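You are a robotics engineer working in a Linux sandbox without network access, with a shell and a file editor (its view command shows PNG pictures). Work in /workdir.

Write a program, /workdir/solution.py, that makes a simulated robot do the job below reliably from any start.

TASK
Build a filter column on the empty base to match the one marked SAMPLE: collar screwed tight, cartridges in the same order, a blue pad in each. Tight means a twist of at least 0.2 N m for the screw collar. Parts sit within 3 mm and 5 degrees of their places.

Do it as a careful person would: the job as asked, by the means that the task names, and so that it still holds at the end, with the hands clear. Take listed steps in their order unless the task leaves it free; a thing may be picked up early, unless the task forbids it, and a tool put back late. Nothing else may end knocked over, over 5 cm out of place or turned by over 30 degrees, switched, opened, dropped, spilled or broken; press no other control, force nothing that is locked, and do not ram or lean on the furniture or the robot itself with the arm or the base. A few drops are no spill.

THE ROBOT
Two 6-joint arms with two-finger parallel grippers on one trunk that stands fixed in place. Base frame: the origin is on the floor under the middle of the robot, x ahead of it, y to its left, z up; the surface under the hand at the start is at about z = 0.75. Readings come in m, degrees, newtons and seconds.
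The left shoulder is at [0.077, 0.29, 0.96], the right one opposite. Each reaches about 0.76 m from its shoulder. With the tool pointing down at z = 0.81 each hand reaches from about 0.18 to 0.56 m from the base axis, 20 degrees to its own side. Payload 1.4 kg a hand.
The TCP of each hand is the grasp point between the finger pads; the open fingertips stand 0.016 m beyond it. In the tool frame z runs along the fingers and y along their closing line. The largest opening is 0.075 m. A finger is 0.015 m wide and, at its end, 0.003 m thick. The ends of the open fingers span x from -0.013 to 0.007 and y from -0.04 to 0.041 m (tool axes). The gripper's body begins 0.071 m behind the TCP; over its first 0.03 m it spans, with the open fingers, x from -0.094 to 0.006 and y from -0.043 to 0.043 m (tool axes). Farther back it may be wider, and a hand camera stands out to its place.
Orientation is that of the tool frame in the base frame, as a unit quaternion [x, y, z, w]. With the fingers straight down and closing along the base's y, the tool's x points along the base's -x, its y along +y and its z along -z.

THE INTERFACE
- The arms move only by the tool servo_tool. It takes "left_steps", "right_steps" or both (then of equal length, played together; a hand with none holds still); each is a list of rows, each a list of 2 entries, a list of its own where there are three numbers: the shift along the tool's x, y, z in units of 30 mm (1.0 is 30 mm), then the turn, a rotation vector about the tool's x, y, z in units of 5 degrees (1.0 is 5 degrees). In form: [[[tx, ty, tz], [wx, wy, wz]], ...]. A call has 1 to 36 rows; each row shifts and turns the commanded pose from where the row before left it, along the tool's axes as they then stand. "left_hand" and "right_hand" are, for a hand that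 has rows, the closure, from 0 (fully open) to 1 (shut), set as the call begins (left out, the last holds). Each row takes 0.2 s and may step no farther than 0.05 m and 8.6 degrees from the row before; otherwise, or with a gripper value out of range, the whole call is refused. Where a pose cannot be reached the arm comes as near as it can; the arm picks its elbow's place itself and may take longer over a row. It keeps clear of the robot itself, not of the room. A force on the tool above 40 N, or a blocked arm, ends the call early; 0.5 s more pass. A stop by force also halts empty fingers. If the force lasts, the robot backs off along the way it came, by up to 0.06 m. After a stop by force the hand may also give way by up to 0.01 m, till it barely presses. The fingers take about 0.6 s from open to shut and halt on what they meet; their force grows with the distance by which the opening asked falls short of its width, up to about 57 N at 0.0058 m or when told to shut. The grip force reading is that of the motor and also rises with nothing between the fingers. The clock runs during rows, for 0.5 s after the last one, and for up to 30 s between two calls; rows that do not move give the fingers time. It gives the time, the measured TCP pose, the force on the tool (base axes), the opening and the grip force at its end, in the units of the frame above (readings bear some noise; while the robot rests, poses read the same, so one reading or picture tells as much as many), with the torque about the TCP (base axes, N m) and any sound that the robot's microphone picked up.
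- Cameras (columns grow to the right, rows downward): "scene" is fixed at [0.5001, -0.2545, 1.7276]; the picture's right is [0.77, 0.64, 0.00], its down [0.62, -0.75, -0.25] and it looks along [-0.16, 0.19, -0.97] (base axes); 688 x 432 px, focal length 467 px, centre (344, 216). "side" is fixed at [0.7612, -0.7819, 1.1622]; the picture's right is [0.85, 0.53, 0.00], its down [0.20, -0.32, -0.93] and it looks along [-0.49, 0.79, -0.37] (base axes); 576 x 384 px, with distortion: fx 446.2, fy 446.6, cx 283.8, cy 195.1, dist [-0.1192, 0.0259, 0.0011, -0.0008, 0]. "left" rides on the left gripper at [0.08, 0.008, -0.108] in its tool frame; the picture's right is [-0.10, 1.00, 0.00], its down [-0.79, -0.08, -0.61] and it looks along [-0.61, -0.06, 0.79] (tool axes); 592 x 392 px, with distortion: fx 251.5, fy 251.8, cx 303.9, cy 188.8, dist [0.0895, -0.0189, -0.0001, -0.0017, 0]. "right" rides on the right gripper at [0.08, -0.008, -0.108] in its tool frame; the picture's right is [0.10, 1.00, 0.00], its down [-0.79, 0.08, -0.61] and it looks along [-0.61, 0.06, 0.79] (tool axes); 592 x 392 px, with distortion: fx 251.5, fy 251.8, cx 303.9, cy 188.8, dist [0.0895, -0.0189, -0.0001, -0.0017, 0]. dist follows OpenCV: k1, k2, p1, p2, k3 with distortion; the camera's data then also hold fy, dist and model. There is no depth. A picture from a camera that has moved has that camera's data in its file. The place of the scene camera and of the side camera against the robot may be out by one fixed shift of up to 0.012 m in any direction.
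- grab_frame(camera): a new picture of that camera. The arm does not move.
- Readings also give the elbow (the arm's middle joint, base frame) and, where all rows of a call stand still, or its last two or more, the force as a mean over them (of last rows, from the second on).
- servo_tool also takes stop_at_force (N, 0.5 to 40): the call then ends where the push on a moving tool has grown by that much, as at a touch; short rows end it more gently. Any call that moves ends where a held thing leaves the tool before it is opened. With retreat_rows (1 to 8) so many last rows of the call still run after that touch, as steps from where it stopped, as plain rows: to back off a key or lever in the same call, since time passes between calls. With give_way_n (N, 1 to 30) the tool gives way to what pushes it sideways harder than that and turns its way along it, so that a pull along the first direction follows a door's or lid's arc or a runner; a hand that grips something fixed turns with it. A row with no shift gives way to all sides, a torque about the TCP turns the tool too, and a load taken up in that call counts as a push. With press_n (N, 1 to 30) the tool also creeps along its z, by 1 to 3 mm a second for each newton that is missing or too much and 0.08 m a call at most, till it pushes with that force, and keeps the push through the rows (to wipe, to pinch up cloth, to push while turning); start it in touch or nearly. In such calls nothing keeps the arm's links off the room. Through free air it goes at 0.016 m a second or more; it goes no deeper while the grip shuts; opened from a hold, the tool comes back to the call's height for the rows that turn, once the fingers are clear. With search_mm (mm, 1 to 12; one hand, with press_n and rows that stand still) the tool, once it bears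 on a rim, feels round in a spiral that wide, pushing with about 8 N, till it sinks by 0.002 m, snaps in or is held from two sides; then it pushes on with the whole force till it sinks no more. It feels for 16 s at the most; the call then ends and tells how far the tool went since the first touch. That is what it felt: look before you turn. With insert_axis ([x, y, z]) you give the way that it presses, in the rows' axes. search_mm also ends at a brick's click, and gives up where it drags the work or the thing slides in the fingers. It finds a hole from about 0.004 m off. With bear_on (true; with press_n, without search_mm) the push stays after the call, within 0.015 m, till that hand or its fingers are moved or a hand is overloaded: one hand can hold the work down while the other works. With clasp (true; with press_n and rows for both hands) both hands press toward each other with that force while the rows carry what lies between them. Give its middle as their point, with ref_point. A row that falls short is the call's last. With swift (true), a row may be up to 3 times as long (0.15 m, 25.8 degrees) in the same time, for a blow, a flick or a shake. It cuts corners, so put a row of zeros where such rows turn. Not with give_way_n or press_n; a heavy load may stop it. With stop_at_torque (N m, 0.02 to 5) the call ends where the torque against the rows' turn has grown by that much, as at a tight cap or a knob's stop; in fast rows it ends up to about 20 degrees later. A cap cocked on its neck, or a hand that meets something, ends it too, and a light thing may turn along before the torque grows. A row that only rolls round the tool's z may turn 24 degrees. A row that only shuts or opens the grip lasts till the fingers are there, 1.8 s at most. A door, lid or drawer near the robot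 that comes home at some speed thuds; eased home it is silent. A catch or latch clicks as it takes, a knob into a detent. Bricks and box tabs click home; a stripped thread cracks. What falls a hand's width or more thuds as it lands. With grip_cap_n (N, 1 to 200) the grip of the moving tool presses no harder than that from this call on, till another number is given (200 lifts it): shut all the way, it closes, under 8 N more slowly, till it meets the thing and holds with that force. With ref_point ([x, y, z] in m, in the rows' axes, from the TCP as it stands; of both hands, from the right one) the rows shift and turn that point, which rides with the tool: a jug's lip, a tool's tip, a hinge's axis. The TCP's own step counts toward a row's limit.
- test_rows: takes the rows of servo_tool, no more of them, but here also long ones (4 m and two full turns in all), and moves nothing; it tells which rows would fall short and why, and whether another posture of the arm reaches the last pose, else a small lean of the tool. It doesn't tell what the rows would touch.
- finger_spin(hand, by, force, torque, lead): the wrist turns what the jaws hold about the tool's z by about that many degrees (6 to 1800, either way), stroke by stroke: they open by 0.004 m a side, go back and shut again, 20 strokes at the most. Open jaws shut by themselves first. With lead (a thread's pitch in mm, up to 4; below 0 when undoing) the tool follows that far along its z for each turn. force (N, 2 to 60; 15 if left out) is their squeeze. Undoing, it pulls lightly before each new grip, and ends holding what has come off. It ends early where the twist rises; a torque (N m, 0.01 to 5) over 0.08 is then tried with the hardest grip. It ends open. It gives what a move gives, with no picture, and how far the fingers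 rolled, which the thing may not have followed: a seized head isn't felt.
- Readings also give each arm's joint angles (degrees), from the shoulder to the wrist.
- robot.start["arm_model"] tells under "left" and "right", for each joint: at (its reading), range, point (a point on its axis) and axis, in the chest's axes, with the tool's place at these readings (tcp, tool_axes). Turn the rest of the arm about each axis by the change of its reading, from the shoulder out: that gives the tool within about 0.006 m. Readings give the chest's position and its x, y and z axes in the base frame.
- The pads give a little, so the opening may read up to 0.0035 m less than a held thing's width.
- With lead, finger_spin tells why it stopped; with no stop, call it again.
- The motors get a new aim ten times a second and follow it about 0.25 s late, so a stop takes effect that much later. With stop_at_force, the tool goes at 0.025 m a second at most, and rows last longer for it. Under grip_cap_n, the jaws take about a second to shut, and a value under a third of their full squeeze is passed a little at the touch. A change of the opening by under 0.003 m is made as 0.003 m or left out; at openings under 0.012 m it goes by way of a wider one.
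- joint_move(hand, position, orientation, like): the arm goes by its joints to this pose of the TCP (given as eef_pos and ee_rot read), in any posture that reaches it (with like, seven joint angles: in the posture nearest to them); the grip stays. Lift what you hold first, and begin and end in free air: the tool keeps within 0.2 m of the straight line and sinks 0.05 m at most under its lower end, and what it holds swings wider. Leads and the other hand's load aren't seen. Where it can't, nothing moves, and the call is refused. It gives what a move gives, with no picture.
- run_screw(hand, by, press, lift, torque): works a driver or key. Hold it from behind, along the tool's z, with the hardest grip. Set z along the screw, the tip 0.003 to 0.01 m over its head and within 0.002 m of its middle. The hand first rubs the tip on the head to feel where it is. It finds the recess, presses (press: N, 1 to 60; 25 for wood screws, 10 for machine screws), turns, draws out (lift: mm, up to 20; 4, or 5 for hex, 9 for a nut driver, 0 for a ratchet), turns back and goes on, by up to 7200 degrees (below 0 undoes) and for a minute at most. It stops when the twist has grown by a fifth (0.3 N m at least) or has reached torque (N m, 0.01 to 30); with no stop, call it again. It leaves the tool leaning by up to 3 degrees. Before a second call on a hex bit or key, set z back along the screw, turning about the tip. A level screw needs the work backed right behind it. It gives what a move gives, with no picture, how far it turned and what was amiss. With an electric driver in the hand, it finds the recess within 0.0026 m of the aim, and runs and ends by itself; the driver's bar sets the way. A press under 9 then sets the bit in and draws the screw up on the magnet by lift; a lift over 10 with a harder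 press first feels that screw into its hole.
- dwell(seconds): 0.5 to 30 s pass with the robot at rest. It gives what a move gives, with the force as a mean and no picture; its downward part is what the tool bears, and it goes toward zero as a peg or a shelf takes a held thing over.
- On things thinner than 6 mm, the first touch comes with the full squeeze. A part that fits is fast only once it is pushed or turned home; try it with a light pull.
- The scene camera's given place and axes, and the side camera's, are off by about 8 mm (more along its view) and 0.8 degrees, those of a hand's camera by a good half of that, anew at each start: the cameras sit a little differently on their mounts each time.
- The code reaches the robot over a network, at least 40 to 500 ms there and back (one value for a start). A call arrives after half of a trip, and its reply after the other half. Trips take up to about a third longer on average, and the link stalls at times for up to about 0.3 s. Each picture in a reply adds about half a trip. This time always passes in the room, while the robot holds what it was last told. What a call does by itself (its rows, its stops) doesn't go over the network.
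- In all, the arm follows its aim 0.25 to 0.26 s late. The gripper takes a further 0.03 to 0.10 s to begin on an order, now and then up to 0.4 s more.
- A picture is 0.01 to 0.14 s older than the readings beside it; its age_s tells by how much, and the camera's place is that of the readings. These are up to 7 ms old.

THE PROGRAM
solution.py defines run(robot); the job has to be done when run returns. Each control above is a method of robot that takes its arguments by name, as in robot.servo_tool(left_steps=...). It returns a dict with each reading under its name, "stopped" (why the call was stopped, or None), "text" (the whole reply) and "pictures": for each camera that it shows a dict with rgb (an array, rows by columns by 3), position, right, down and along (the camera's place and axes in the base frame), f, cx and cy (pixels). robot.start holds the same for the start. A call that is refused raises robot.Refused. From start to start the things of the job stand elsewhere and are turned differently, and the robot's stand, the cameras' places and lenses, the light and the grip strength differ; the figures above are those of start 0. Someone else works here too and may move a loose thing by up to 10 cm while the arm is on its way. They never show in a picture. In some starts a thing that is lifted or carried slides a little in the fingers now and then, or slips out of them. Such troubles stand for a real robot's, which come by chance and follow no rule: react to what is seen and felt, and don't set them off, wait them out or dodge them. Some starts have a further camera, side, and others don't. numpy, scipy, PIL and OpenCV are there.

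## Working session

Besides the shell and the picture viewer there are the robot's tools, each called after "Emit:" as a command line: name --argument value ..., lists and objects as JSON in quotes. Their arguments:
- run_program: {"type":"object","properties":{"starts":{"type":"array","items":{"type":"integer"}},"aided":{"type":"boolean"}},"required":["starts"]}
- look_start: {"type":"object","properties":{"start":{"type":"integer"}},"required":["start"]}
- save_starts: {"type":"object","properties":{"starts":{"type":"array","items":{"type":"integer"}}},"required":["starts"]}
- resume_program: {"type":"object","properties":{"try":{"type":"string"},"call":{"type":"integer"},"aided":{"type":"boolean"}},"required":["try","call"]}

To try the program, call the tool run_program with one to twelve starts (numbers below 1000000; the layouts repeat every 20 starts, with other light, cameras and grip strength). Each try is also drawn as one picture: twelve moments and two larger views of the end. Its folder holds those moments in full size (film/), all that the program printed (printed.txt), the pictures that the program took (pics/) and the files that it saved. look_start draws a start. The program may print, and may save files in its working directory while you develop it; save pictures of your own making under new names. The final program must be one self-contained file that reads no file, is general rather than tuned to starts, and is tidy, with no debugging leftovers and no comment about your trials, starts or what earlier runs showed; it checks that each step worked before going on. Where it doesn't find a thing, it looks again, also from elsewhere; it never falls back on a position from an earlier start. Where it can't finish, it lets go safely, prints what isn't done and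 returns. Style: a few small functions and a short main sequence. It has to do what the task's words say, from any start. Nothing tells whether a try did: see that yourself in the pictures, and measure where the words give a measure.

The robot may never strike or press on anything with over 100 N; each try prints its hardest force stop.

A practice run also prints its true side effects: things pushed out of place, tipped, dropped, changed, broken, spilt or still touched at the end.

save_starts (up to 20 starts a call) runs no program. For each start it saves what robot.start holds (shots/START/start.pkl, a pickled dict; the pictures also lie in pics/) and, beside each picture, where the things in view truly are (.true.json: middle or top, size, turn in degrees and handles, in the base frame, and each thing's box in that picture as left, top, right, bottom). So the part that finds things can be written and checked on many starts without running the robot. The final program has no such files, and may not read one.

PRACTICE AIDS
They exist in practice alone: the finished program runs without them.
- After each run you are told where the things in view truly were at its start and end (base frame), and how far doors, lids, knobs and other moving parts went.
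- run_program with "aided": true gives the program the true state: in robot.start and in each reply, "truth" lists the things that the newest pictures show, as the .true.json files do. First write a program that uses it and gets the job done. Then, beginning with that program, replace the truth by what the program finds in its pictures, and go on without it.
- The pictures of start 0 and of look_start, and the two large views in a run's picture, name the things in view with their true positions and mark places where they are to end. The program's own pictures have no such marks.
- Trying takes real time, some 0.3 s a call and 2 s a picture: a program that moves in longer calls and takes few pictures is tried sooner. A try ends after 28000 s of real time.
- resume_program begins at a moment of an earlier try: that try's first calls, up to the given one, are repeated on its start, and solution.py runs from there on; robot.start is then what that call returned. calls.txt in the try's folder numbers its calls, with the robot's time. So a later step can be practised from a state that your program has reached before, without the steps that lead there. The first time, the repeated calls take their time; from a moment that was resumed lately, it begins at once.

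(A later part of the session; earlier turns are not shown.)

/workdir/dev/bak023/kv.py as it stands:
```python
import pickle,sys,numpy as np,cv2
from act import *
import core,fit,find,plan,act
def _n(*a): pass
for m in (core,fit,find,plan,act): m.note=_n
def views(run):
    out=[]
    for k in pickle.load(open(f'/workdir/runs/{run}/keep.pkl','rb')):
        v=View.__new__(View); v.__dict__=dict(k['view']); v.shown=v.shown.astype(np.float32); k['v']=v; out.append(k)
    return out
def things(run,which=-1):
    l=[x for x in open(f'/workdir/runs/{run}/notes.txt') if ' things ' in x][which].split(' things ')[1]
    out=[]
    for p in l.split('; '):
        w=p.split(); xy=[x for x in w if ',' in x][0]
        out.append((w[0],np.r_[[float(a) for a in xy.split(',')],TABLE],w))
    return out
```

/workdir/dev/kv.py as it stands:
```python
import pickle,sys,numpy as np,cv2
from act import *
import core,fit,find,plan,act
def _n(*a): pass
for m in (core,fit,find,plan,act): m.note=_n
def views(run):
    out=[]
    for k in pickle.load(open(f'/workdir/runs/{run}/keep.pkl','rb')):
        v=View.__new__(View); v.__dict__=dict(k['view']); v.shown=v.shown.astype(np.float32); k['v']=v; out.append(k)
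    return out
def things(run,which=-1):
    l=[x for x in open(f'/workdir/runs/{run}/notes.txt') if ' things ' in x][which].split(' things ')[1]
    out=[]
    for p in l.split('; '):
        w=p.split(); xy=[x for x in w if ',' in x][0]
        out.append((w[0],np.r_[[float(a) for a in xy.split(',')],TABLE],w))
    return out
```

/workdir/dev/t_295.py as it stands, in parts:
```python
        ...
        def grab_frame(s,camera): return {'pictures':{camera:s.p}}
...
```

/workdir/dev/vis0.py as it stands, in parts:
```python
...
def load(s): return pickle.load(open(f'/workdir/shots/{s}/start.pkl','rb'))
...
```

Emit:
run_program --starts '[315,317,300,301,302,303,304,305,306,307]'

```text
start 315: the program ran to its end; ended at 1245 s after 651 calls; force stops 0; side effects: none; picture: runs/047_start315/film.png
truly, at the start (base frame, m): column base middle [0.639, -0.164, 0.778], turned 76.0 degrees; quartz cartridge middle [0.53, -0.238, 0.772], turned 93.0 degrees; strainer pad middle [0.402, 0.078, 0.754], turned -137.0 degrees; carbon cartridge middle [0.566, -0.309, 0.772], turned 45.0 degrees; strainer pad middle [0.668, -0.026, 0.754], turned 54.0 degrees; porcelain cartridge middle [0.484, -0.46, 0.772], turned -52.0 degrees; strainer pad middle [0.441, 0.201, 0.754], turned 85.0 degrees; granite cartridge middle [0.555, -0.437, 0.772], turned -16.0 degrees; strainer pad middle [0.588, -0.031, 0.754], turned 34.0 degrees; filling hopper middle [0.49, -0.129, 0.769], turned 22.0 degrees; dust cover middle [0.404, -0.304, 0.762], turned -119.0 degrees; screw collar middle [0.442, -0.033, 0.761], turned 26.0 degrees; sample column middle [0.513, 0.099, 0.88], turned -100.0 degrees
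truly, at the end (base frame, m): column base middle [0.639, -0.164, 0.778], turned 75.0 degrees; quartz cartridge middle [0.639, -0.164, 0.832], turned 113.0 degrees; strainer pad middle [0.638, -0.164, 0.876], turned 180.0 degrees; carbon cartridge middle [0.639, -0.164, 0.868], turned 59.0 degrees; strainer pad middle [0.639, -0.165, 0.948], turned 45.0 degrees; porcelain cartridge middle [0.639, -0.164, 0.904], turned -23.0 degrees; strainer pad middle [0.639, -0.165, 0.912], turned 54.0 degrees; granite cartridge middle [0.64, -0.164, 0.94], turned 4.0 degrees; strainer pad middle [0.639, -0.165, 0.84], turned 34.0 degrees; filling hopper middle [0.639, -0.164, 0.973], turned 12.0 degrees; dust cover middle [0.639, -0.163, 0.997], turned -69.0 degrees; screw collar middle [0.639, -0.164, 0.807], turned -169.0 degrees
truly, parts that move: lamp button slides from 0 (shut) to 3 (open) mm: -0 at the start, -0 to -0 on the way, -0 at the end; lamp head turns from 0 (shut) to 45 (open) degrees: -0 at the start, -0 to -0 on the way, -0 at the end
The column is built.

start 317: the program ran to its end; ended at 1309 s after 635 calls; force stops 0; side effects: none; picture: runs/047_start317/film.png
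truly, at the start (base frame, m): column base middle [0.577, -0.07, 0.778], turned -87.0 degrees; quartz cartridge middle [0.485, -0.326, 0.772], turned -132.0 degrees; strainer pad middle [0.487, 0.155, 0.754], turned -123.0 degrees; carbon cartridge middle [0.481, -0.097, 0.772], turned -77.0 degrees; strainer pad middle [0.42, 0.096, 0.754], turned -90.0 degrees; porcelain cartridge middle [0.518, -0.253, 0.772], turned 3.0 degrees; strainer pad middle [0.413, -0.052, 0.754], turned -53.0 degrees; granite cartridge middle [0.487, -0.17, 0.772], turned 28.0 degrees; strainer pad middle [0.47, 0.24, 0.754], turned -104.0 degrees; filling hopper middle [0.624, 0.07, 0.769], turned -175.0 degrees; dust cover middle [0.593, -0.174, 0.762], turned -84.0 degrees; screw collar middle [0.529, 0.041, 0.761], turned 39.0 degrees; sample column middle [0.595, 0.205, 0.88], turned -90.0 degrees
truly, at the end (base frame, m): column base middle [0.577, -0.07, 0.778], turned -88.0 degrees; quartz cartridge middle [0.577, -0.07, 0.832], turned -132.0 degrees; strainer pad middle [0.577, -0.07, 0.948], turned -152.0 degrees; carbon cartridge middle [0.578, -0.07, 0.868], turned -117.0 degrees; strainer pad middle [0.578, -0.071, 0.912], turned -120.0 degrees; porcelain cartridge middle [0.578, -0.07, 0.904], turned 13.0 degrees; strainer pad middle [0.577, -0.069, 0.876], turned -60.0 degrees; granite cartridge middle [0.578, -0.07, 0.94], turned 28.0 degrees; strainer pad middle [0.577, -0.069, 0.84], turned -125.0 degrees; filling hopper middle [0.578, -0.07, 0.973], turned 175.0 degrees; dust cover middle [0.579, -0.07, 0.997], turned -75.0 degrees; screw collar middle [0.577, -0.07, 0.807], turned -147.0 degrees
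truly, parts that move: lamp button slides from 0 (shut) to 3 (open) mm: -0 at the start, -0 to -0 on the way, -0 at the end; lamp head turns from 0 (shut) to 45 (open) degrees: -0 at the start, -0 to -0 on the way, -0 at the end
The column is built.

start 300: the program ran to its end; ended at 1075 s after 611 calls; force stops 0; side effects: none; picture: runs/047_start300/film.png
truly, at the start (base frame, m): column base middle [0.541, -0.086, 0.778], turned 68.0 degrees; quartz cartridge middle [0.351, -0.353, 0.772], turned 175.0 degrees; strainer pad middle [0.42, -0.079, 0.754], turned -40.0 degrees; carbon cartridge middle [0.406, -0.158, 0.772], turned -71.0 degrees; strainer pad middle [0.397, 0.012, 0.754], turned -170.0 degrees; porcelain cartridge middle [0.5, -0.211, 0.772], turned 151.0 degrees; strainer pad middle [0.362, 0.249, 0.754], turned -1.0 degrees; granite cartridge middle [0.38, -0.257, 0.772], turned 110.0 degrees; strainer pad middle [0.391, 0.125, 0.754], turned 50.0 degrees; filling hopper middle [0.316, 0.109, 0.769], turned -104.0 degrees; dust cover middle [0.437, -0.379, 0.762], turned 11.0 degrees; screw collar middle [0.322, -0.116, 0.761], turned -96.0 degrees; sample column middle [0.482, 0.254, 0.88], turned -116.0 degrees
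truly, at the end (base frame, m): column base middle [0.542, -0.086, 0.778], turned 67.0 degrees; quartz cartridge middle [0.541, -0.086, 0.832], turned -155.0 degrees; strainer pad middle [0.541, -0.085, 0.912], turned -56.0 degrees; carbon cartridge middle [0.541, -0.086, 0.868], turned -71.0 degrees; strainer pad middle [0.542, -0.086, 0.876], turned 170.0 degrees; porcelain cartridge middle [0.542, -0.086, 0.904], turned 161.0 degrees; strainer pad middle [0.541, -0.085, 0.948], turned -19.0 degrees; granite cartridge middle [0.542, -0.085, 0.94], turned 120.0 degrees; strainer pad middle [0.542, -0.086, 0.84], turned 29.0 degrees; filling hopper middle [0.542, -0.085, 0.973], turned -145.0 degrees; dust cover middle [0.542, -0.085, 0.997], turned 41.0 degrees; screw collar middle [0.542, -0.086, 0.807], turned 68.0 degrees; sample column middle [0.482, 0.254, 0.88], turned -116.0 degrees
truly, parts that move: lamp button slides from 0 (shut) to 3 (open) mm: -0 at the start, -0 to -0 on the way, -0 at the end; lamp head turns from 0 (shut) to 45 (open) degrees: -0 at the start, -0 to -0 on the way, -0 at the end
The column is built.

start 301: the program ran to its end; ended at 1101 s after 604 calls; force stops 0; side effects: none; picture: runs/047_start301/film.png
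truly, at the start (base frame, m): column base middle [0.544, -0.007, 0.778], turned -21.0 degrees; quartz cartridge middle [0.38, -0.208, 0.772], turned 16.0 degrees; strainer pad middle [0.37, 0.269, 0.754], turned 56.0 degrees; carbon cartridge middle [0.45, -0.134, 0.772], turned 141.0 degrees; strainer pad middle [0.363, 0.189, 0.754], turned 164.0 degrees; porcelain cartridge middle [0.467, -0.232, 0.772], turned 120.0 degrees; strainer pad middle [0.602, 0.127, 0.754], turned -16.0 degrees; granite cartridge middle [0.499, -0.325, 0.772], turned 55.0 degrees; strainer pad middle [0.313, 0.114, 0.754], turned 97.0 degrees; filling hopper middle [0.498, 0.152, 0.769], turned -17.0 degrees; dust cover middle [0.358, -0.079, 0.762], turned 7.0 degrees; screw collar middle [0.342, 0.033, 0.761], turned -72.0 degrees; sample column middle [0.468, 0.304, 0.88], turned -89.0 degrees; porcelain sand sachet middle [0.625, -0.29, 0.758]
truly, at the end (base frame, m): column base middle [0.544, -0.009, 0.778], turned -24.0 degrees; quartz cartridge middle [0.544, -0.009, 0.832], turned 45.0 degrees; strainer pad middle [0.544, -0.009, 0.948], turned 25.0 degrees; carbon cartridge middle [0.544, -0.01, 0.868], turned 152.0 degrees; strainer pad middle [0.544, -0.01, 0.912], turned 134.0 degrees; porcelain cartridge middle [0.544, -0.01, 0.904], turned 139.0 degrees; strainer pad middle [0.543, -0.008, 0.84], turned -57.0 degrees; granite cartridge middle [0.544, -0.01, 0.94], turned 86.0 degrees; strainer pad middle [0.544, -0.008, 0.876], turned 67.0 degrees; filling hopper middle [0.544, -0.009, 0.973], turned -37.0 degrees; dust cover middle [0.545, -0.009, 0.997], turned -13.0 degrees; screw collar middle [0.544, -0.009, 0.807], turned 90.0 degrees; sample column middle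 [0.468, 0.304, 0.88], turned -89.0 degrees; foam disc middle [0.633, -0.564, 0.767], turned 83.0 degrees; quartz sand sachet middle [0.641, -0.501, 0.759]; filter tube middle [0.648, -0.566, 0.769], turned 83.0 degrees
truly, parts that move: lamp button slides from 0 (shut) to 3 (open) mm: -0 at the start, -0 to -0 on the way, -0 at the end; lamp head turns from 0 (shut) to 45 (open) degrees: -0 at the start, -0 to -0 on the way, -0 at the end
The column is built.

start 302: the program ran to its end; ended at 1006 s after 579 calls; force stops 0; side effects: none; picture: runs/047_start302/film.png
truly, at the start (base frame, m): column base middle [0.535, -0.132, 0.778], turned 178.0 degrees; quartz cartridge middle [0.377, -0.446, 0.772], turned -68.0 degrees; strainer pad middle [0.369, -0.091, 0.754], turned 136.0 degrees; carbon cartridge middle [0.405, -0.323, 0.772], turned 177.0 degrees; strainer pad middle [0.457, 0.248, 0.754], turned -83.0 degrees; porcelain cartridge middle [0.434, -0.219, 0.772], turned 120.0 degrees; strainer pad middle [0.344, 0.108, 0.754], turned -118.0 degrees; granite cartridge middle [0.458, -0.412, 0.772], turned 170.0 degrees; strainer pad middle [0.349, 0.181, 0.754], turned 101.0 degrees; filling hopper middle [0.406, 0.017, 0.769], turned 76.0 degrees; dust cover middle [0.346, -0.177, 0.762], turned -87.0 degrees; screw collar middle [0.325, -0.005, 0.761], turned -1.0 degrees; sample column middle [0.489, 0.148, 0.88], turned -91.0 degrees; porcelain sand sachet middle [0.625, -0.39, 0.758]; small bag middle [0.7, -0.267, 0.753], turned -94.0 degrees
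truly, at the end (base frame, m): column base middle [0.534, -0.133, 0.778], turned 176.0 degrees; quartz cartridge middle [0.533, -0.134, 0.832], turned -28.0 degrees; strainer pad middle [0.532, -0.133, 0.876], turned 117.0 degrees; carbon cartridge middle [0.533, -0.133, 0.868], turned -163.0 degrees; strainer pad middle [0.533, -0.134, 0.84], turned -93.0 degrees; porcelain cartridge middle [0.533, -0.133, 0.904], turned 130.0 degrees; strainer pad middle [0.534, -0.133, 0.948], turned -157.0 degrees; granite cartridge middle [0.533, -0.133, 0.94], turned -150.0 degrees; strainer pad middle [0.533, -0.132, 0.912], turned 60.0 degrees; filling hopper middle [0.533, -0.133, 0.973], turned 55.0 degrees; dust cover middle [0.534, -0.133, 0.997], turned -107.0 degrees; screw collar middle [0.534, -0.133, 0.807], turned 160.0 degrees; sample column middle [0.489, 0.148, 0.88], turned -91.0 degrees; porcelain sand sachet middle [0.625, -0.39, 0.758]
truly, parts that move: lamp button slides from 0 (shut) to 3 (open) mm: -0 at the start, -0 to -0 on the way, -0 at the end; lamp head turns from 0 (shut) to 45 (open) degrees: -0 at the start, -0 to -0 on the way, -0 at the end
The column is built.

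start 303: the program ran to its end; ended at 1057 s after 575 calls; force stops 0; side effects: none; picture: runs/047_start303/film.png
truly, at the start (base frame, m): column base middle [0.559, -0.144, 0.778], turned 146.0 degrees; quartz cartridge middle [0.492, -0.408, 0.772], turned 118.0 degrees; strainer pad middle [0.357, 0.081, 0.754], turned 167.0 degrees; carbon cartridge middle [0.497, -0.273, 0.772], turned -48.0 degrees; strainer pad middle [0.351, -0.046, 0.754], turned -105.0 degrees; porcelain cartridge middle [0.374, -0.289, 0.772], turned -84.0 degrees; strainer pad middle [0.417, 0.212, 0.754], turned 157.0 degrees; granite cartridge middle [0.576, -0.267, 0.772], turned 38.0 degrees; strainer pad middle [0.358, 0.231, 0.754], turned 91.0 degrees; filling hopper middle [0.539, -0.005, 0.769], turned -116.0 degrees; dust cover middle [0.391, -0.179, 0.762], turned -28.0 degrees; screw collar middle [0.442, 0.02, 0.761], turned 114.0 degrees; sample column middle [0.514, 0.162, 0.88], turned -87.0 degrees
truly, at the end (base frame, m): column base middle [0.56, -0.144, 0.778], turned 145.0 degrees; quartz cartridge middle [0.559, -0.144, 0.832], turned 148.0 degrees; strainer pad middle [0.559, -0.145, 0.84], turned 142.0 degrees; carbon cartridge middle [0.559, -0.145, 0.868], turned -28.0 degrees; strainer pad middle [0.559, -0.145, 0.876], turned -124.0 degrees; porcelain cartridge middle [0.559, -0.145, 0.904], turned -64.0 degrees; strainer pad middle [0.559, -0.146, 0.948], turned 118.0 degrees; granite cartridge middle [0.559, -0.145, 0.94], turned 56.0 degrees; strainer pad middle [0.559, -0.144, 0.912], turned 52.0 degrees; filling hopper middle [0.559, -0.145, 0.973], turned -126.0 degrees; dust cover middle [0.559, -0.144, 0.997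], turned -28.0 degrees; screw collar middle [0.56, -0.144, 0.807], turned -74.0 degrees
truly, parts that move: lamp button slides from 0 (shut) to 3 (open) mm: -0 at the start, -0 to -0 on the way, -0 at the end; lamp head turns from 0 (shut) to 45 (open) degrees: -0 at the start, -0 to -0 on the way, -0 at the end
The column is built.

start 304: the program ran to its end; ended at 1078 s after 616 calls; force stops 0; side effects: none; picture: runs/047_start304/film.png
truly, at the start (base frame, m): column base middle [0.531, -0.071, 0.778], turned -105.0 degrees; quartz cartridge middle [0.508, -0.358, 0.772], turned -148.0 degrees; strainer pad middle [0.432, 0.309, 0.754], turned -2.0 degrees; carbon cartridge middle [0.345, -0.202, 0.772], turned 109.0 degrees; strainer pad middle [0.448, 0.201, 0.754], turned 120.0 degrees; porcelain cartridge middle [0.476, -0.238, 0.772], turned 154.0 degrees; strainer pad middle [0.393, 0.373, 0.754], turned 161.0 degrees; granite cartridge middle [0.52, 0.038, 0.772], turned -146.0 degrees; strainer pad middle [0.364, 0.135, 0.754], turned -2.0 degrees; filling hopper middle [0.435, 0.111, 0.769], turned -109.0 degrees; dust cover middle [0.412, -0.005, 0.762], turned -117.0 degrees; screw collar middle [0.403, -0.092, 0.761], turned 85.0 degrees; sample column middle [0.542, 0.221, 0.88], turned -88.0 degrees
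truly, at the end (base frame, m): column base middle [0.531, -0.071, 0.778], turned -106.0 degrees; quartz cartridge middle [0.531, -0.071, 0.832], turned -108.0 degrees; strainer pad middle [0.531, -0.071, 0.876], turned -45.0 degrees; carbon cartridge middle [0.532, -0.071, 0.868], turned 118.0 degrees; strainer pad middle [0.53, -0.071, 0.912], turned 84.0 degrees; porcelain cartridge middle [0.531, -0.071, 0.904], turned 173.0 degrees; strainer pad middle [0.531, -0.071, 0.84], turned 109.0 degrees; granite cartridge middle [0.531, -0.071, 0.94], turned -136.0 degrees; strainer pad middle [0.53, -0.072, 0.948], turned -3.0 degrees; filling hopper middle [0.531, -0.071, 0.973], turned -129.0 degrees; dust cover middle [0.532, -0.072, 0.997], turned -127.0 degrees; screw collar middle [0.531, -0.071, 0.807], turned -93.0 degrees; sample column middle [0.542, 0.221, 0.88], turned -88.0 degrees
truly, parts that move: lamp button slides from 0 (shut) to 3 (open) mm: -0 at the start, -0 to -0 on the way, -0 at the end; lamp head turns from 0 (shut) to 45 (open) degrees: -0 at the start, -0 to -0 on the way, -0 at the end
The column is built.

start 305: the program ran to its end; ended at 1182 s after 652 calls; force stops 0; side effects: none; picture: runs/047_start305/film.png
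truly, at the start (base frame, m): column base middle [0.484, -0.029, 0.778], turned 66.0 degrees; quartz cartridge middle [0.417, -0.22, 0.772], turned -121.0 degrees; strainer pad middle [0.449, 0.127, 0.754], turned 142.0 degrees; carbon cartridge middle [0.396, -0.15, 0.772], turned 175.0 degrees; strainer pad middle [0.366, 0.13, 0.754], turned 121.0 degrees; porcelain cartridge middle [0.479, -0.326, 0.772], turned 33.0 degrees; strainer pad middle [0.57, 0.104, 0.754], turned -117.0 degrees; granite cartridge middle [0.507, -0.182, 0.772], turned -142.0 degrees; strainer pad middle [0.435, 0.266, 0.754], turned -38.0 degrees; filling hopper middle [0.36, -0.029, 0.769], turned 89.0 degrees; dust cover middle [0.587, -0.224, 0.762], turned 107.0 degrees; screw collar middle [0.366, 0.047, 0.761], turned -86.0 degrees; sample column middle [0.545, 0.205, 0.88], turned -90.0 degrees
truly, at the end (base frame, m): column base middle [0.482, -0.031, 0.778], turned 61.0 degrees; quartz cartridge middle [0.482, -0.031, 0.832], turned -50.0 degrees; strainer pad middle [0.483, -0.032, 0.912], turned 122.0 degrees; carbon cartridge middle [0.482, -0.031, 0.868], turned -176.0 degrees; strainer pad middle [0.482, -0.031, 0.84], turned 102.0 degrees; porcelain cartridge middle [0.482, -0.032, 0.904], turned 63.0 degrees; strainer pad middle [0.482, -0.03, 0.948], turned -177.0 degrees; granite cartridge middle [0.483, -0.031, 0.94], turned -122.0 degrees; strainer pad middle [0.483, -0.031, 0.876], turned -70.0 degrees; filling hopper middle [0.483, -0.031, 0.973], turned 111.0 degrees; dust cover middle [0.483, -0.031, 0.997], turned 127.0 degrees; screw collar middle [0.482, -0.031, 0.807], turned 52.0 degrees; sample column middle [0.545, 0.205, 0.88], turned -90.0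 degrees
truly, parts that move: lamp button slides from 0 (shut) to 3 (open) mm: -0 at the start, -0 to -0 on the way, -0 at the end; lamp head turns from 0 (shut) to 45 (open) degrees: -0 at the start, -0 to -0 on the way, -0 at the end
Mishap: the collar is not where it was.
The column is built.

start 306: the program ran to its end; ended at 1326 s after 641 calls; force stops 0; side effects: none; picture: runs/047_start306/film.png
truly, at the start (base frame, m): column base middle [0.546, -0.052, 0.778], turned -3.0 degrees; quartz cartridge middle [0.379, -0.297, 0.772], turned -65.0 degrees; strainer pad middle [0.376, 0.32, 0.754], turned 32.0 degrees; carbon cartridge middle [0.475, -0.259, 0.772], turned 143.0 degrees; strainer pad middle [0.644, 0.106, 0.754], turned 175.0 degrees; porcelain cartridge middle [0.435, -0.162, 0.772], turned -9.0 degrees; strainer pad middle [0.376, 0.082, 0.754], turned 47.0 degrees; granite cartridge middle [0.527, -0.153, 0.772], turned -20.0 degrees; strainer pad middle [0.459, 0.16, 0.754], turned -15.0 degrees; filling hopper middle [0.559, 0.085, 0.769], turned 24.0 degrees; dust cover middle [0.368, -0.051, 0.762], turned -101.0 degrees; screw collar middle [0.455, 0.061, 0.761], turned -74.0 degrees; sample column middle [0.485, 0.282, 0.88], turned -82.0 degrees; porcelain sand sachet middle [0.675, -0.29, 0.758]; jar lid middle [0.715, -0.368, 0.805], turned -90.0 degrees
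truly, at the end (base frame, m): column base middle [0.546, -0.052, 0.778], turned -4.0 degrees; quartz cartridge middle [0.546, -0.052, 0.832], turned -34.0 degrees; strainer pad middle [0.546, -0.052, 0.948], turned 0.0 degrees; carbon cartridge middle [0.546, -0.052, 0.868], turned 162.0 degrees; strainer pad middle [0.545, -0.052, 0.84], turned 146.0 degrees; porcelain cartridge middle [0.546, -0.052, 0.904], turned -4.0 degrees; strainer pad middle [0.546, -0.052, 0.876], turned 22.0 degrees; granite cartridge middle [0.546, -0.052, 0.94], turned -29.0 degrees; strainer pad middle [0.545, -0.052, 0.912], turned -24.0 degrees; filling hopper middle [0.547, -0.052, 0.973], turned 14.0 degrees; dust cover middle [0.547, -0.052, 0.997], turned -110.0 degrees; screw collar middle [0.546, -0.052, 0.807], turned 101.0 degrees; sample column middle [0.485, 0.282, 0.88], turned -82.0 degrees
truly, parts that move: lamp button slides from 0 (shut) to 3 (open) mm: -0 at the start, -0 to -0 on the way, -0 at the end; lamp head turns from 0 (shut) to 45 (open) degrees: -0 at the start, -0 to -0 on the way, -0 at the end
Mishap: the pad is not where it was.
The column is built.

start 307: the program ran to its end; ended at 1885 s after 1023 calls; force stops 0; side effects: none; picture: runs/047_start307/film.png
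truly, at the start (base frame, m): column base middle [0.527, -0.135, 0.778], turned -167.0 degrees; quartz cartridge middle [0.423, -0.24, 0.772], turned -174.0 degrees; strainer pad middle [0.4, 0.001, 0.754], turned 75.0 degrees; carbon cartridge middle [0.365, -0.331, 0.772], turned 15.0 degrees; strainer pad middle [0.645, 0.042, 0.754], turned -161.0 degrees; porcelain cartridge middle [0.507, -0.243, 0.772], turned -173.0 degrees; strainer pad middle [0.38, 0.201, 0.754], turned -139.0 degrees; granite cartridge middle [0.406, -0.442, 0.772], turned -75.0 degrees; strainer pad middle [0.384, 0.118, 0.754], turned -98.0 degrees; filling hopper middle [0.537, 0.001, 0.769], turned -4.0 degrees; dust cover middle [0.458, -0.337, 0.762], turned 22.0 degrees; screw collar middle [0.396, -0.137, 0.761], turned -45.0 degrees; sample column middle [0.545, 0.105, 0.88], turned -90.0 degrees
truly, at the end (base frame, m): column base middle [0.526, -0.136, 0.778], turned -169.0 degrees; quartz cartridge middle [0.526, -0.136, 0.832], turned 151.0 degrees; strainer pad middle [0.526, -0.136, 0.876], turned 55.0 degrees; carbon cartridge middle [0.526, -0.136, 0.868], turned 46.0 degrees; strainer pad middle [0.528, -0.136, 0.948], turned 128.0 degrees; porcelain cartridge middle [0.526, -0.136, 0.904], turned -143.0 degrees; strainer pad middle [0.527, -0.135, 0.912], turned -179.0 degrees; granite cartridge middle [0.527, -0.136, 0.94], turned -36.0 degrees; strainer pad middle [0.526, -0.136, 0.84], turned -165.0 degrees; filling hopper middle [0.527, -0.135, 0.973], turned -35.0 degrees; dust cover middle [0.528, -0.134, 0.997], turned 52.0 degrees; screw collar middle [0.526, -0.136, 0.807], turned 128.0 degrees
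truly, parts that move: lamp button slides from 0 (shut) to 3 (open) mm: -0 at the start, -0 to -0 on the way, -0 at the end; lamp head turns from 0 (shut) to 45 (open) degrees: -0 at the start, -0 to -0 on the way, -0 at the end
Mishap: the cartridge is not where it was.
Mishap: the pad does not sit in its place.
Mishap: the pad does not sit in its place.
Mishap: the cartridge does not go in.
The column is built.
```

```bash
cd /workdir/dev; grep -h -A1 eased ../runs/047_*/notes.txt | grep -v '^--' | awk '{printf "%s ", $3} NR%2==0{printf "| "}'; echo; grep -v '    d \|turn \|refind\|things\|band\|  line\|lean' ../runs/047_start307/notes.txt | awk '/TROUBLE/{c++} c>=1' | cut -c1-150 | head -150 | awk 'NR>14'
```

```text
35.8 19.7 | 36.5 18.5 | 36.5 20.4 | 35.8 20.6 | 35.8 19.8 | 35.8 19.8 | 36.5 18.6 | 35.8 19.8 | 36.0 20.1 | 35.5 20.7 | 36.2 20.2 | 35.9 19.9 | 36.1 20.0 | 36.3 20.2 | 35.9 19.8 | 35.9 19.8 | 36.0 21.0 | 31.8 20.1 | 36.0 20.1 | 36.3 20.4 | 36.3 21.1 | 36.3 21.1 | 35.9 20.0 | 35.9 20.7 | 35.8 19.9 | 36.1 19.9 | 36.1 21.0 | 35.8 19.9 | 36.0 20.8 | 36.3 18.2 | 36.0 19.8 | 31.7 19.8 | 36.2 20.4 | 36.0 19.9 | 36.0 19.9 | 36.5 20.4 | 36.0 20.1 | 36.3 20.5 | 36.0 19.8 | 36.0 21.1 | 
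[294]  over 1.96 [-0.27  0.14  0.  ] [-2.05 -1.34 -3.19]
[300]  at [-0.05  0.09  0.08] [-0.16  0.02  0.3 ]
[303]   hold pad 29.0 [ 3.41 -0.06 18.81] 1.44 1.50 [ 0.54 -0.36  1.05] 0.1 [-0.79]
[306]   hold pad 29.0 [ 2.55 -0.41 18.01] 1.14 1.14 [-0.   -0.    1.01] 0.0 
[306]   top cartridge 1.38 [-0.33 -0.31  0.  ]
[308]   hold pad 29.0 [ 2.21 -0.41 17.05] 1.34 1.34 [-0.    0.    0.59] 0.0 
[308]   top cartridge 1.51 [-0.19  0.08  0.  ]
[315]  insert (0.5, 1.2) [0.57 1.03 1.63] depth -3.7 [ 0.98 -0.45] [-0.1, 0.5, 2.1]
[317]   eased 36.0
[318]   shut 20.8
[321]  sits pad 0.91 -0.01 True False [-5.49  0.63 -6.54] [-1.4  -0.39]
[323]  sits pad 0.82 -0.04 True False [-1.46 -0.48 -8.47] [-1.05  0.02]
[327]  sits pad 0.36 -0.06 True False [1.44 0.68 2.39] [-1.45 -1.63]
[331]  sits pad 0.87 -0.06 True False [-4.18 -4.71 -5.12] [-0.37 -1.34]
[331] TROUBLE the pad does not sit in its place
[374]  sits pad 0.60 -0.03 True False [-2.8   1.76 -1.21] [ 0.44 -0.03]
[374]  sits pad 0.32 -0.07 True False [-0.09 -0.62 -1.31] [0.98 0.8 ]
[374]  sits pad 0.79 -0.07 True False [-4.25 -4.96 -5.38] [ 0.95 -1.38]
[374]    blue [np.float64(0.6041666666666666), np.float64(0.14583333333333334), np.float64(0.375)]
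[376]   top cartridge 0.55 [ 4.42 -4.08  0.  ]
[388]  sits pad 0.85 0.14 True False [ 0.04 -4.58 -2.88] [-1.26 -0.92]
[390]  sits pad 0.78 -0.05 True False [-4.64 -1.56 -0.79] [-1.72  2.08]
[394]  sits pad 0.78 -0.09 True False [-3.36 -0.93 -5.  ] [-1.44  1.6 ]
[398]  sits pad 0.80 -0.08 True False [-2.31 -0.78 -4.95] [ 0.05 -1.38]
[398] TROUBLE the pad does not sit in its place
[419]  track False [ 0.52 -0.14  0.75] [ 0.52 -0.14  0.75] 0.43499790581609127 0.8240868373920943
[441]  sits pad 0.85 -0.05 True False [-2.05 -5.23 -0.76] [0.2  0.12]
[441]  sits pad 0.78 -0.09 True False [-2.57 -2.95 -2.46] [-0.8   0.91]
[441]  sits pad 0.80 -0.08 True False [-2.29 -1.52 -1.07] [-0.58  0.71]
[441]    blue [np.float64(0.4166666666666667), np.float64(0.020833333333333332), np.float64(0.20833333333333334)]
[443]   top cartridge 0.48 [-3.5  -2.55  0.  ]
[465]  sits pad 1.36 0.24 True False [ 4.98 -4.84 -1.56] [ 0.27 -1.86]
[465] fetch cartridge black [ 0.36 -0.33  0.75] right cost 0.3 yaw -10 pitch 20.0 False 992.8
[468]  confirm cartridge black True [0.84] [-0.3  -0.08  0.  ]
[470]  over 0.90 [-0.37  0.25  0.  ] [-3.59  1.19 -2.71]
[477]  at [-0.48  0.13 -0.8 ] [-0.03  0.68  0.3 ]
[480]   hold cartridge 40.9 [11.08 -0.41 30.62] 0.80 0.81 [-0.25  0.08 -0.68] 0.5 [-0.26]
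[482]   hold cartridge 40.9 [11.54 -0.33 31.18] 0.87 0.87 [-0.    0.    0.78] 0.0 
[482]   top cartridge 0.66 [ 1.13 -0.86  0.  ]
[484]   hold cartridge 40.9 [11.27 -0.33 30.44] 0.91 0.91 [ 0.   -0.   -0.12] 0.0 
[484]   top cartridge 0.69 [0.22 0.03 0.  ]
[504]  insert (0.5, 1.2) [3.6  2.59 9.6 ] depth 7.5 [-0.81  0.24] [-6.1, -1.3, 2.8]
[506]   hold cartridge 40.9 [11.32 -0.33 30.56] 0.90 0.90 [ 0.    0.   -0.13] 0.0 
[506]   top cartridge 0.67 [-0.03  0.1   0.  ]
[527]  insert (0.5, 0) [2.77 1.8  9.04] depth 7.5 [-0.39  0.35] [-5.9, -2.5, 0.1]
[529]   hold cartridge 40.9 [11.36 -0.33 30.68] 0.93 0.93 [0.   0.   0.16] -0.0 
[529]   top cartridge 0.70 [ 0.65 -0.23  0.  ]
[552]  insert (-1.0, 0) [1.33 1.09 8.93] depth 7.5 [0.08 0.74] [-4.4, -2.2, 1.3]
[554]   hold cartridge 40.9 [11.31 -0.33 30.54] 0.96 0.96 [-0.   -0.    0.08] 0.0 
[554]   top cartridge 0.74 [-0.45  0.43  0.  ]
[573]  insert (2.0, 0) [4.83 1.7  9.73] depth 7.5 [-0.83  0.26] [-5.3, -2.4, 0.2]
[573] TROUBLE the cartridge does not go in
[576]  set down [ 0.36 -0.19  0.75] 20
[578]   hold cartridge 40.9 [11.28 -0.33 30.46] 0.83 0.83 [ 0.    0.   -0.39] 0.0 
[607]  track False [ 0.52 -0.14  0.75] [ 0.52 -0.14  0.75] 0.5730916866823377 1.0271639588378658
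[618] fetch cartridge black [ 0.36 -0.19  0.75] right cost 0.3 yaw 20 pitch 20.0 False 1217.0
[622]  confirm cartridge black True [0.88] [0.02 0.12 0.  ]
[624]  over 0.86 [-0.48 -0.15  0.  ] [-3.95 -0.55 -2.9 ]
[631]  at [ 0.44 -0.13 -0.28] [-0.02  0.19  0.21]
[634]   hold cartridge 40.9 [11.77 -0.33 30.51] 0.99 0.99 [ 0.02 -0.08 -0.22] -0.1 [-0.43]
[636]   hold cartridge 40.9 [11.83 -0.41 30.72] 0.83 0.83 [0.   0.   0.49] -0.0 
[636]   top cartridge 0.68 [-1.01 -4.37  0.  ]
[638]   hold cartridge 40.9 [11.67 -0.41 30.26] 0.94 0.94 [ 0.    0.   -0.25] 0.0 
[638]   top cartridge 0.75 [-0.26  0.23  0.  ]
[650]  insert (0.5, 1.2) [3.66 1.82 9.64] depth 7.5 [-0.6  -0.24] [-2.9, -0.8, 2.8]
[652]   hold cartridge 40.9 [11.75 -0.41 30.5 ] 0.97 0.97 [-0.    0.   -0.08] 0.0 
[652]   top cartridge 0.66 [-0.23  0.11  0.  ]
[677]  insert (0.5, 0) [3.31 1.38 9.53] depth 7.5 [ 0.22 -0.62] [-10.1, -2.9, -0.5]
[679]   hold cartridge 40.9 [11.78 -0.41 30.57] 0.99 0.99 [ 0.   -0.    0.08] 0.0 
[679]   top cartridge 0.77 [ 0.04 -0.36  0.  ]
[704]  insert (-1.0, 0) [-1.24  0.35 -1.26] depth 7.5 [ 1.51 -0.33] [-11.9, -3.6, 2.4]
[706]   hold cartridge 40.9 [11.75 -0.41 30.5 ] 0.95 0.95 [-0.   -0.   -0.14] 0.0 
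[706]   top cartridge 1.39 [1.36 2.31 0.  ]
[715]  insert (2.0, 0) [ 0.16  0.2  -7.33] depth 7.5 [ 1.21 -0.18] [-6.3, -2.7, 0.1]
[720]  sits cartridge 0.98 -0.02 True False [0.33 0.37 0.14] [-0.16  0.75]
[720] fetch pad None [ 0.39 -0.    0.75] right cost 0.3 yaw 40 pitch 20.0 False 1381.3
[723]  confirm pad None True [1.88] [0.21 0.64 0.  ]
[725]  over 2.01 [0.33 0.71 0.  ] [-1.95 -2.61 -3.49]
[731]  at [0.26 0.79 0.69] [-0.11  0.46  0.36]
[734]   hold pad 28.1 [ 5.12 -0.41 20.37] 1.50 1.78 [-0.2   0.07  1.11] 3.1 [-0.27]
[736]   hold pad 28.1 [ 4.95 -0.34 19.25] 1.84 1.84 [0.   0.   0.07] 0.0 
[736]   top cartridge 0.96 [0.4  0.73 0.  ]
[738]   hold pad 28.1 [ 4.92 -0.34 19.19] 1.75 1.75 [ 0.    0.   -0.18] 0.0 
[738]   top cartridge 0.98 [0.09 0.06 0.  ]
[750]  insert (0.5, 1.2) [ 0.37  0.12 -0.9 ] depth -0.2 [0.97 0.27] [-3.9, -0.6, 2.3]
[752]   eased 36.3
[753]   shut 18.2
[756]  sits pad 1.59 0.18 True False [ 0.77  0.94 -1.88] [ 0.65 -0.28]
[756] fetch cartridge yellow [ 0.5  -0.25  0.75] right cost 0.6 yaw -10 pitch 20.0 False 1438.7
[759]  confirm cartridge yellow True [1.03] [1.74 1.   0.  ]
[761]  over 1.38 [-0.91 -0.56  0.  ] [-4.44  0.29 -4.16]
[767]  at [0.07 0.66 0.64] [-0.18  0.13 -0.14]
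[770]   hold cartridge 40.9 [12.09 -0.34 31.7 ] 1.19 1.21 [ 0.13  0.07 -0.54] -0.4 [-0.02]
[772]   hold cartridge 40.9 [12.15 -0.27 32.25] 1.22 1.22 [0.   0.   0.05] -0.0 
[772]   top cartridge 1.12 [-0.44  0.69  0.  ]
[774]   hold cartridge 40.9 [12.14 -0.27 32.2 ] 1.21 1.21 [0.   0.   0.09] 0.0 
[774]   top cartridge 1.15 [0.1  0.12 0.  ]
[782]  insert (0.5, 1.2) [ 0.19 -1.07 -6.84] depth 7.5 [1.59 0.94] [-8.7, -2.2, -1.8]
[787]  sits cartridge 1.32 -0.10 True False [ 0.21 -0.88  1.15] [-0.06 -0.49]
[787] fetch pad None [0.37 0.2  0.75] right cost 1.0 yaw 60 pitch 35.0 False 1495.5
[790]  confirm pad None True [1.82] [0.47 0.83 0.  ]
[792]  over 2.03 [-0.22  1.04  0.  ] [-1.44 -2.34 -3.33]
[804]  at [ 0.65  0.19 -0.04] [-0.05  0.25  0.23]
[807]   hold pad 29.0 [ 6.3  -0.27 18.8 ] 1.77 1.97 [-0.09 -0.07  1.08] 1.5 [-0.63]
[810]   hold pad 29.0 [ 5.76 -0.34 17.86] 2.03 2.03 [ 0.   -0.    0.46] 0.0 
[810]   top cartridge 1.34 [ 0.57 -1.26  0.  ]
[812]   hold pad 29.0 [ 5.49 -0.34 17.49] 2.22 2.22 [-0.  -0.   0.1] 0.0 
[812]   top cartridge 1.22 [0.36 0.06 0.  ]
[821]  insert (0.5, 1.2) [0.39 0.32 0.49] depth -2.3 [ 1.05 -0.04] [-3.7, -1.1, 1.1]
[823]   eased 36.0
[824]   shut 19.8
[827]  sits pad 1.33 0.16 True False [ 1.57  1.24 -1.03] [ 0.99 -1.06]
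[827] fetch cartridge white [ 0.4  -0.45  0.75] right cost 0.7 yaw -20 pitch 25.0 False 1560.5
[830]  confirm cartridge white True [0.81] [-0.05  0.05  0.  ]
[832]  over 0.77 [-0.85  0.29  0.  ] [-3.39  2.15 -3.91]
[840]  at [-0.17 -0.77  0.2 ] [0.12 0.16 0.25]
[843]   hold cartridge 40.6 [12.97 -0.34 29.5 ] 0.73 0.74 [0.02 0.07 0.96] -0.3 [-0.15]
[845]   hold cartridge 40.6 [12.55 -0.27 28.63] 0.56 0.56 [-0.    0.   -1.47] 0.0 
[845]   top cartridge 1.31 [-0.01  0.6   0.  ]
[847]   hold cartridge 40.6 [13.16 -0.27 29.97] 0.67 0.67 [0.   0.   0.28] 0.0 
[847]   top cartridge 1.39 [0.02 0.03 0.  ]
[859]  insert (0.5, 1.2) [ 1.    0.06 -6.83] depth 7.5 [1.62 0.75] [-8.5, -3.0, -0.1]
[864]  sits cartridge 0.90 -0.04 True False [-0.19 -0.47  1.62] [-0.06 -0.03]
[864] fetch pad None [0.64 0.04 0.75] right cost 16.5 yaw 40 pitch 50.0 True 1618.1
[868]  confirm pad None True [1.76] [-1.31  0.74  0.  ]
[870]  over 1.83 [2.45 2.64 0.  ] [-2.01 -2.65 -4.02]
[879]  at [-0.66 -0.43 -1.  ] [-0.37  0.06  0.05]
[882]   hold pad 28.7 [ 7.82 -0.27 18.47] 2.29 2.36 [-0.61  0.01  1.1 ] 0.7 [-0.14]
[882]  set down [ 0.36 -0.16  0.75] -20
[884]   hold pad 28.7 [ 7.37 -0.27 17.29] 2.65 2.65 [0.   0.   0.47] 0.0 
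[901] fetch pad None [ 0.36 -0.16  0.75] right cost 0.7 yaw 30 pitch 30.0 False 1690.9
[903]   sync [ 0.03  0.04 -0.21  0.48 -0.2  -0.06] None
[904]  confirm pad None True [1.9] [-2.57  2.1   0.  ]
[906]  over 1.60 [0.69 0.03 0.  ] [-4.42 -1.67 -3.32]
[913]  at [0.15 0.95 0.63] [-0.04 -0.35  0.27]
[916]   hold pad 29.0 [ 6.83 -0.27 20.22] 1.50 1.59 [-0.31 -0.01  0.93] 1.8 [-0.54]
```

```bash
cd /workdir/dev; sed -n '/^\[303\]/,/^\[321\]/p' ../runs/047_start307/notes.txt | cut -c1-130; python ov.py 047_start307 303,306,308,321,323,327,331,388,465,484 2.4 240,365,30,230
```

```text
[303]   hold pad 29.0 [ 3.41 -0.06 18.81] 1.44 1.50 [ 0.54 -0.36  1.05] 0.1 [-0.79]
[306]   hold pad 29.0 [ 2.55 -0.41 18.01] 1.14 1.14 [-0.   -0.    1.01] 0.0 
[306]    refind True 0.5
[306]   top cartridge 1.38 [-0.33 -0.31  0.  ]
[307]   line [-1.09 -1.46 -2.83]
[308]   hold pad 29.0 [ 2.21 -0.41 17.05] 1.34 1.34 [-0.    0.    0.59] 0.0 
[308]    refind True 0.7
[308]   top cartridge 1.51 [-0.19  0.08  0.  ]
[308]   lean [-0.52 -0.23 -0.  ]
[311]    d 11.4 0.2 0.0 1.11 3
[313]    d 6.1 0.6 0.0 1.02 4
[315]    d 1.6 0.8 0.0 0.89 5
[315]  insert (0.5, 1.2) [0.57 1.03 1.63] depth -3.7 [ 0.98 -0.45] [-0.1, 0.5, 2.1]
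[317]   eased 36.0
[318]   shut 20.8
[321]  sits pad 0.91 -0.01 True False [-5.49  0.63 -6.54] [-1.4  -0.39]
```

View /tmp/a.png

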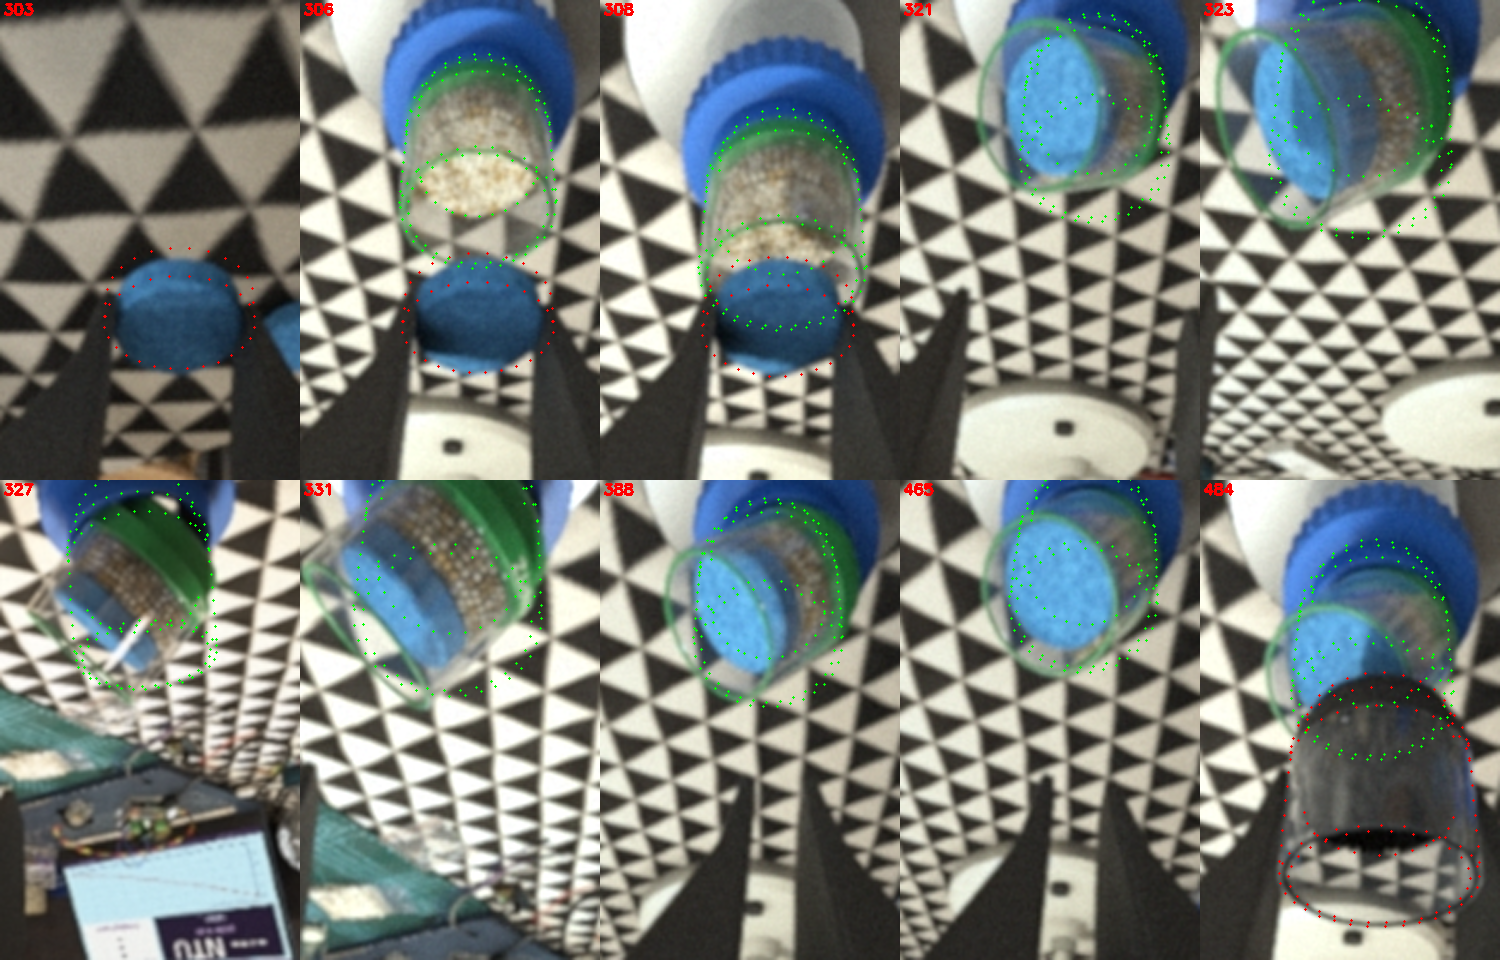

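```bash
cd /workdir; cat > dev/steps.py <<'E'
import numpy as np, pickle
RUN, FIRST, LAST, HAND = '047_start307', 315, 320, 'right'
def run(robot):
    log = pickle.load(open(f'/workdir/runs/{RUN}/log.pkl', 'rb'))
    def pics():
        for c in (HAND, 'side'):
            try: robot.grab_frame(camera=c)
            except robot.Refused: pass
    r = robot.start
    for i in range(FIRST, LAST + 1):
        if i > FIRST: r = getattr(robot, log[i][0])(**log[i][1])
        o = log[i][2]
        print(i, log[i][0], r.get(HAND + '_eef_pos'), r.get(HAND + '_finger_gap'), r.get(HAND + '_finger_force'), r.get(HAND + '_contact_force'), '| was', o.get(HAND + '_eef_pos'), o.get(HAND + '_finger_gap'))
        pics()
E
cp dev/steps.py solution.py; sed -n 312,321p runs/047_start307/calls.txt; python - <<'E'
import pickle
log=pickle.load(open('/workdir/runs/047_start307/log.pkl','rb'))
for i in range(308,322): o=log[i][2]; print(i,log[i][0],o.get('t'),o.get('right_eef_pos'),o.get('right_finger_gap'),o.get('right_finger_force'),o.get('right_contact_force'))
E
```

```text
312 579.9 s servo_tool
313 581.0 s servo_tool
314 582.0 s servo_tool
315 583.1 s servo_tool
316 584.1 s servo_tool
317 586.0 s servo_tool
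318 588.7 s servo_tool
319 591.3 s servo_tool
320 593.2 s servo_tool
321 593.3 s grab_frame
308 grab_frame None None None None None
309 servo_tool 576.5 [0.5254, -0.1349, 0.8837] 0.029 3.8 [-3.8, -1.9, -0.1]
310 servo_tool 577.5 [0.5257, -0.1351, 0.8836] 0.029 3.9 [-6.6, -3.1, 0.3]
311 servo_tool 578.6 [0.5256, -0.1348, 0.8835] 0.029 4.0 [-6.1, -2.9, 0.1]
312 servo_tool 579.9 [0.5249, -0.1347, 0.8793] 0.029 3.8 [-4.3, -0.9, -0.2]
313 servo_tool 581.0 [0.5248, -0.1352, 0.8782] 0.029 4.0 [-2.9, -1.6, 0.5]
314 servo_tool 582.0 [0.5245, -0.136, 0.8745] 0.029 4.1 [-8.4, -2.0, -1.1]
315 servo_tool 583.1 [0.5241, -0.135, 0.8737] 0.029 4.2 [-0.1, 0.5, 2.1]
316 servo_tool 584.1 [0.524, -0.1348, 0.8741] 0.029 3.7 [-0.2, 0.5, 0.4]
317 servo_tool 586.0 [0.5239, -0.1334, 0.8747] 0.036 0.8 [-2.0, -0.6, 0.0]
318 servo_tool 588.7 [0.5252, -0.1379, 0.8747] 0.0208 0.6 [-1.2, -0.2, -1.1]
319 servo_tool 591.3 [0.5253, -0.1389, 0.9201] 0.0205 0.0 [-2.7, -1.5, -3.8]
320 servo_tool 593.2 [0.5256, -0.1384, 0.9245] 0.0505 0.0 [-1.6, -0.7, -3.8]
321 grab_frame None None None None None
```

Emit:
resume_program --try "047_start307" --call 315

```text
start 307: the program ran to its end; ended at 596 s after 17 calls; force stops 0; side effects: none; picture: runs/048_start307/film.png
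truly, at the start (base frame, m): column base middle [0.527, -0.135, 0.778], turned -167.0 degrees; quartz cartridge middle [0.423, -0.24, 0.772], turned -174.0 degrees; strainer pad middle [0.4, 0.001, 0.754], turned 75.0 degrees; carbon cartridge middle [0.365, -0.331, 0.772], turned 15.0 degrees; strainer pad middle [0.645, 0.042, 0.754], turned -161.0 degrees; porcelain cartridge middle [0.507, -0.243, 0.772], turned -173.0 degrees; strainer pad middle [0.38, 0.201, 0.754], turned -139.0 degrees; granite cartridge middle [0.406, -0.442, 0.772], turned -75.0 degrees; strainer pad middle [0.384, 0.118, 0.754], turned -98.0 degrees; filling hopper middle [0.537, 0.001, 0.769], turned -4.0 degrees; dust cover middle [0.458, -0.337, 0.762], turned 22.0 degrees; screw collar middle [0.396, -0.137, 0.761], turned -45.0 degrees; sample column middle [0.545, 0.105, 0.88], turned -90.0 degrees
truly, at the end (base frame, m): column base middle [0.526, -0.136, 0.778], turned -169.0 degrees; quartz cartridge middle [0.526, -0.136, 0.832], turned -168.0 degrees; strainer pad middle [0.4, 0.001, 0.754], turned 75.0 degrees; carbon cartridge middle [0.365, -0.331, 0.772], turned 15.0 degrees; strainer pad middle [0.645, 0.042, 0.754], turned -161.0 degrees; porcelain cartridge middle [0.507, -0.243, 0.772], turned -173.0 degrees; strainer pad middle [0.38, 0.201, 0.754], turned -139.0 degrees; granite cartridge middle [0.406, -0.442, 0.772], turned -75.0 degrees; strainer pad middle [0.526, -0.135, 0.84], turned -126.0 degrees; filling hopper middle [0.537, 0.001, 0.769], turned -4.0 degrees; dust cover middle [0.458, -0.337, 0.762], turned 22.0 degrees; screw collar middle [0.526, -0.136, 0.807], turned 128.0 degrees; sample column middle [0.545, 0.105, 0.88], turned -90.0 degrees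; lamp button middle [0.795, -0.015, 0.776], slid to -0.0 (shut 0.0, open 0.003); small bag middle [0.75, -0.317, 0.753], turned -94.0 degrees; one-pin jumper connector middle [0.791, -0.248, 0.751], turned 103.0 degrees
truly, parts that move: lamp button slides from 0 (shut) to 3 (open) mm: -0 at the start, -0 to -0 on the way, -0 at the end
315 servo_tool [0.524, -0.1351, 0.8738] 0.029 4.0 [-0.5, 0.4, 1.1] | was [0.5241, -0.135, 0.8737] 0.029
316 servo_tool [0.5238, -0.1348, 0.8742] 0.029 4.4 [-2.4, -0.7, -0.7] | was [0.524, -0.1348, 0.8741] 0.029
317 servo_tool [0.5246, -0.134, 0.875] 0.036 0.1 [0.8, 0.4, -0.6] | was [0.5239, -0.1334, 0.8747] 0.036
318 servo_tool [0.5246, -0.1343, 0.8749] 0.0201 0.2 [5.0, 2.0, 1.5] | was [0.5252, -0.1379, 0.8747] 0.0208
319 servo_tool [0.5235, -0.1354, 0.9189] 0.0201 0.0 [-2.0, -1.3, -5.3] | was [0.5253, -0.1389, 0.9201] 0.0205
320 servo_tool [0.5237, -0.1353, 0.9212] 0.0512 0.0 [4.1, 0.9, -1.8] | was [0.5256, -0.1384, 0.9245] 0.0505
```

```bash
cd /workdir/dev; cat > /tmp/z.py <<'E'
import cv2,glob,numpy as np,sys
fs=sorted(glob.glob(f'/workdir/runs/{sys.argv[1]}/pics/*_{sys.argv[2]}.png'))[-6:]
a=[cv2.resize(cv2.imread(f)[70:220,235:370][::-1,::-1],None,fx=3.6,fy=3.6,interpolation=cv2.INTER_CUBIC) for f in fs]
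cv2.imwrite('/tmp/a.png',np.vstack([np.hstack(a[:3]),np.hstack(a[3:])]))
E
python /tmp/z.py 048_start307 right
```

```text
(no output)
```

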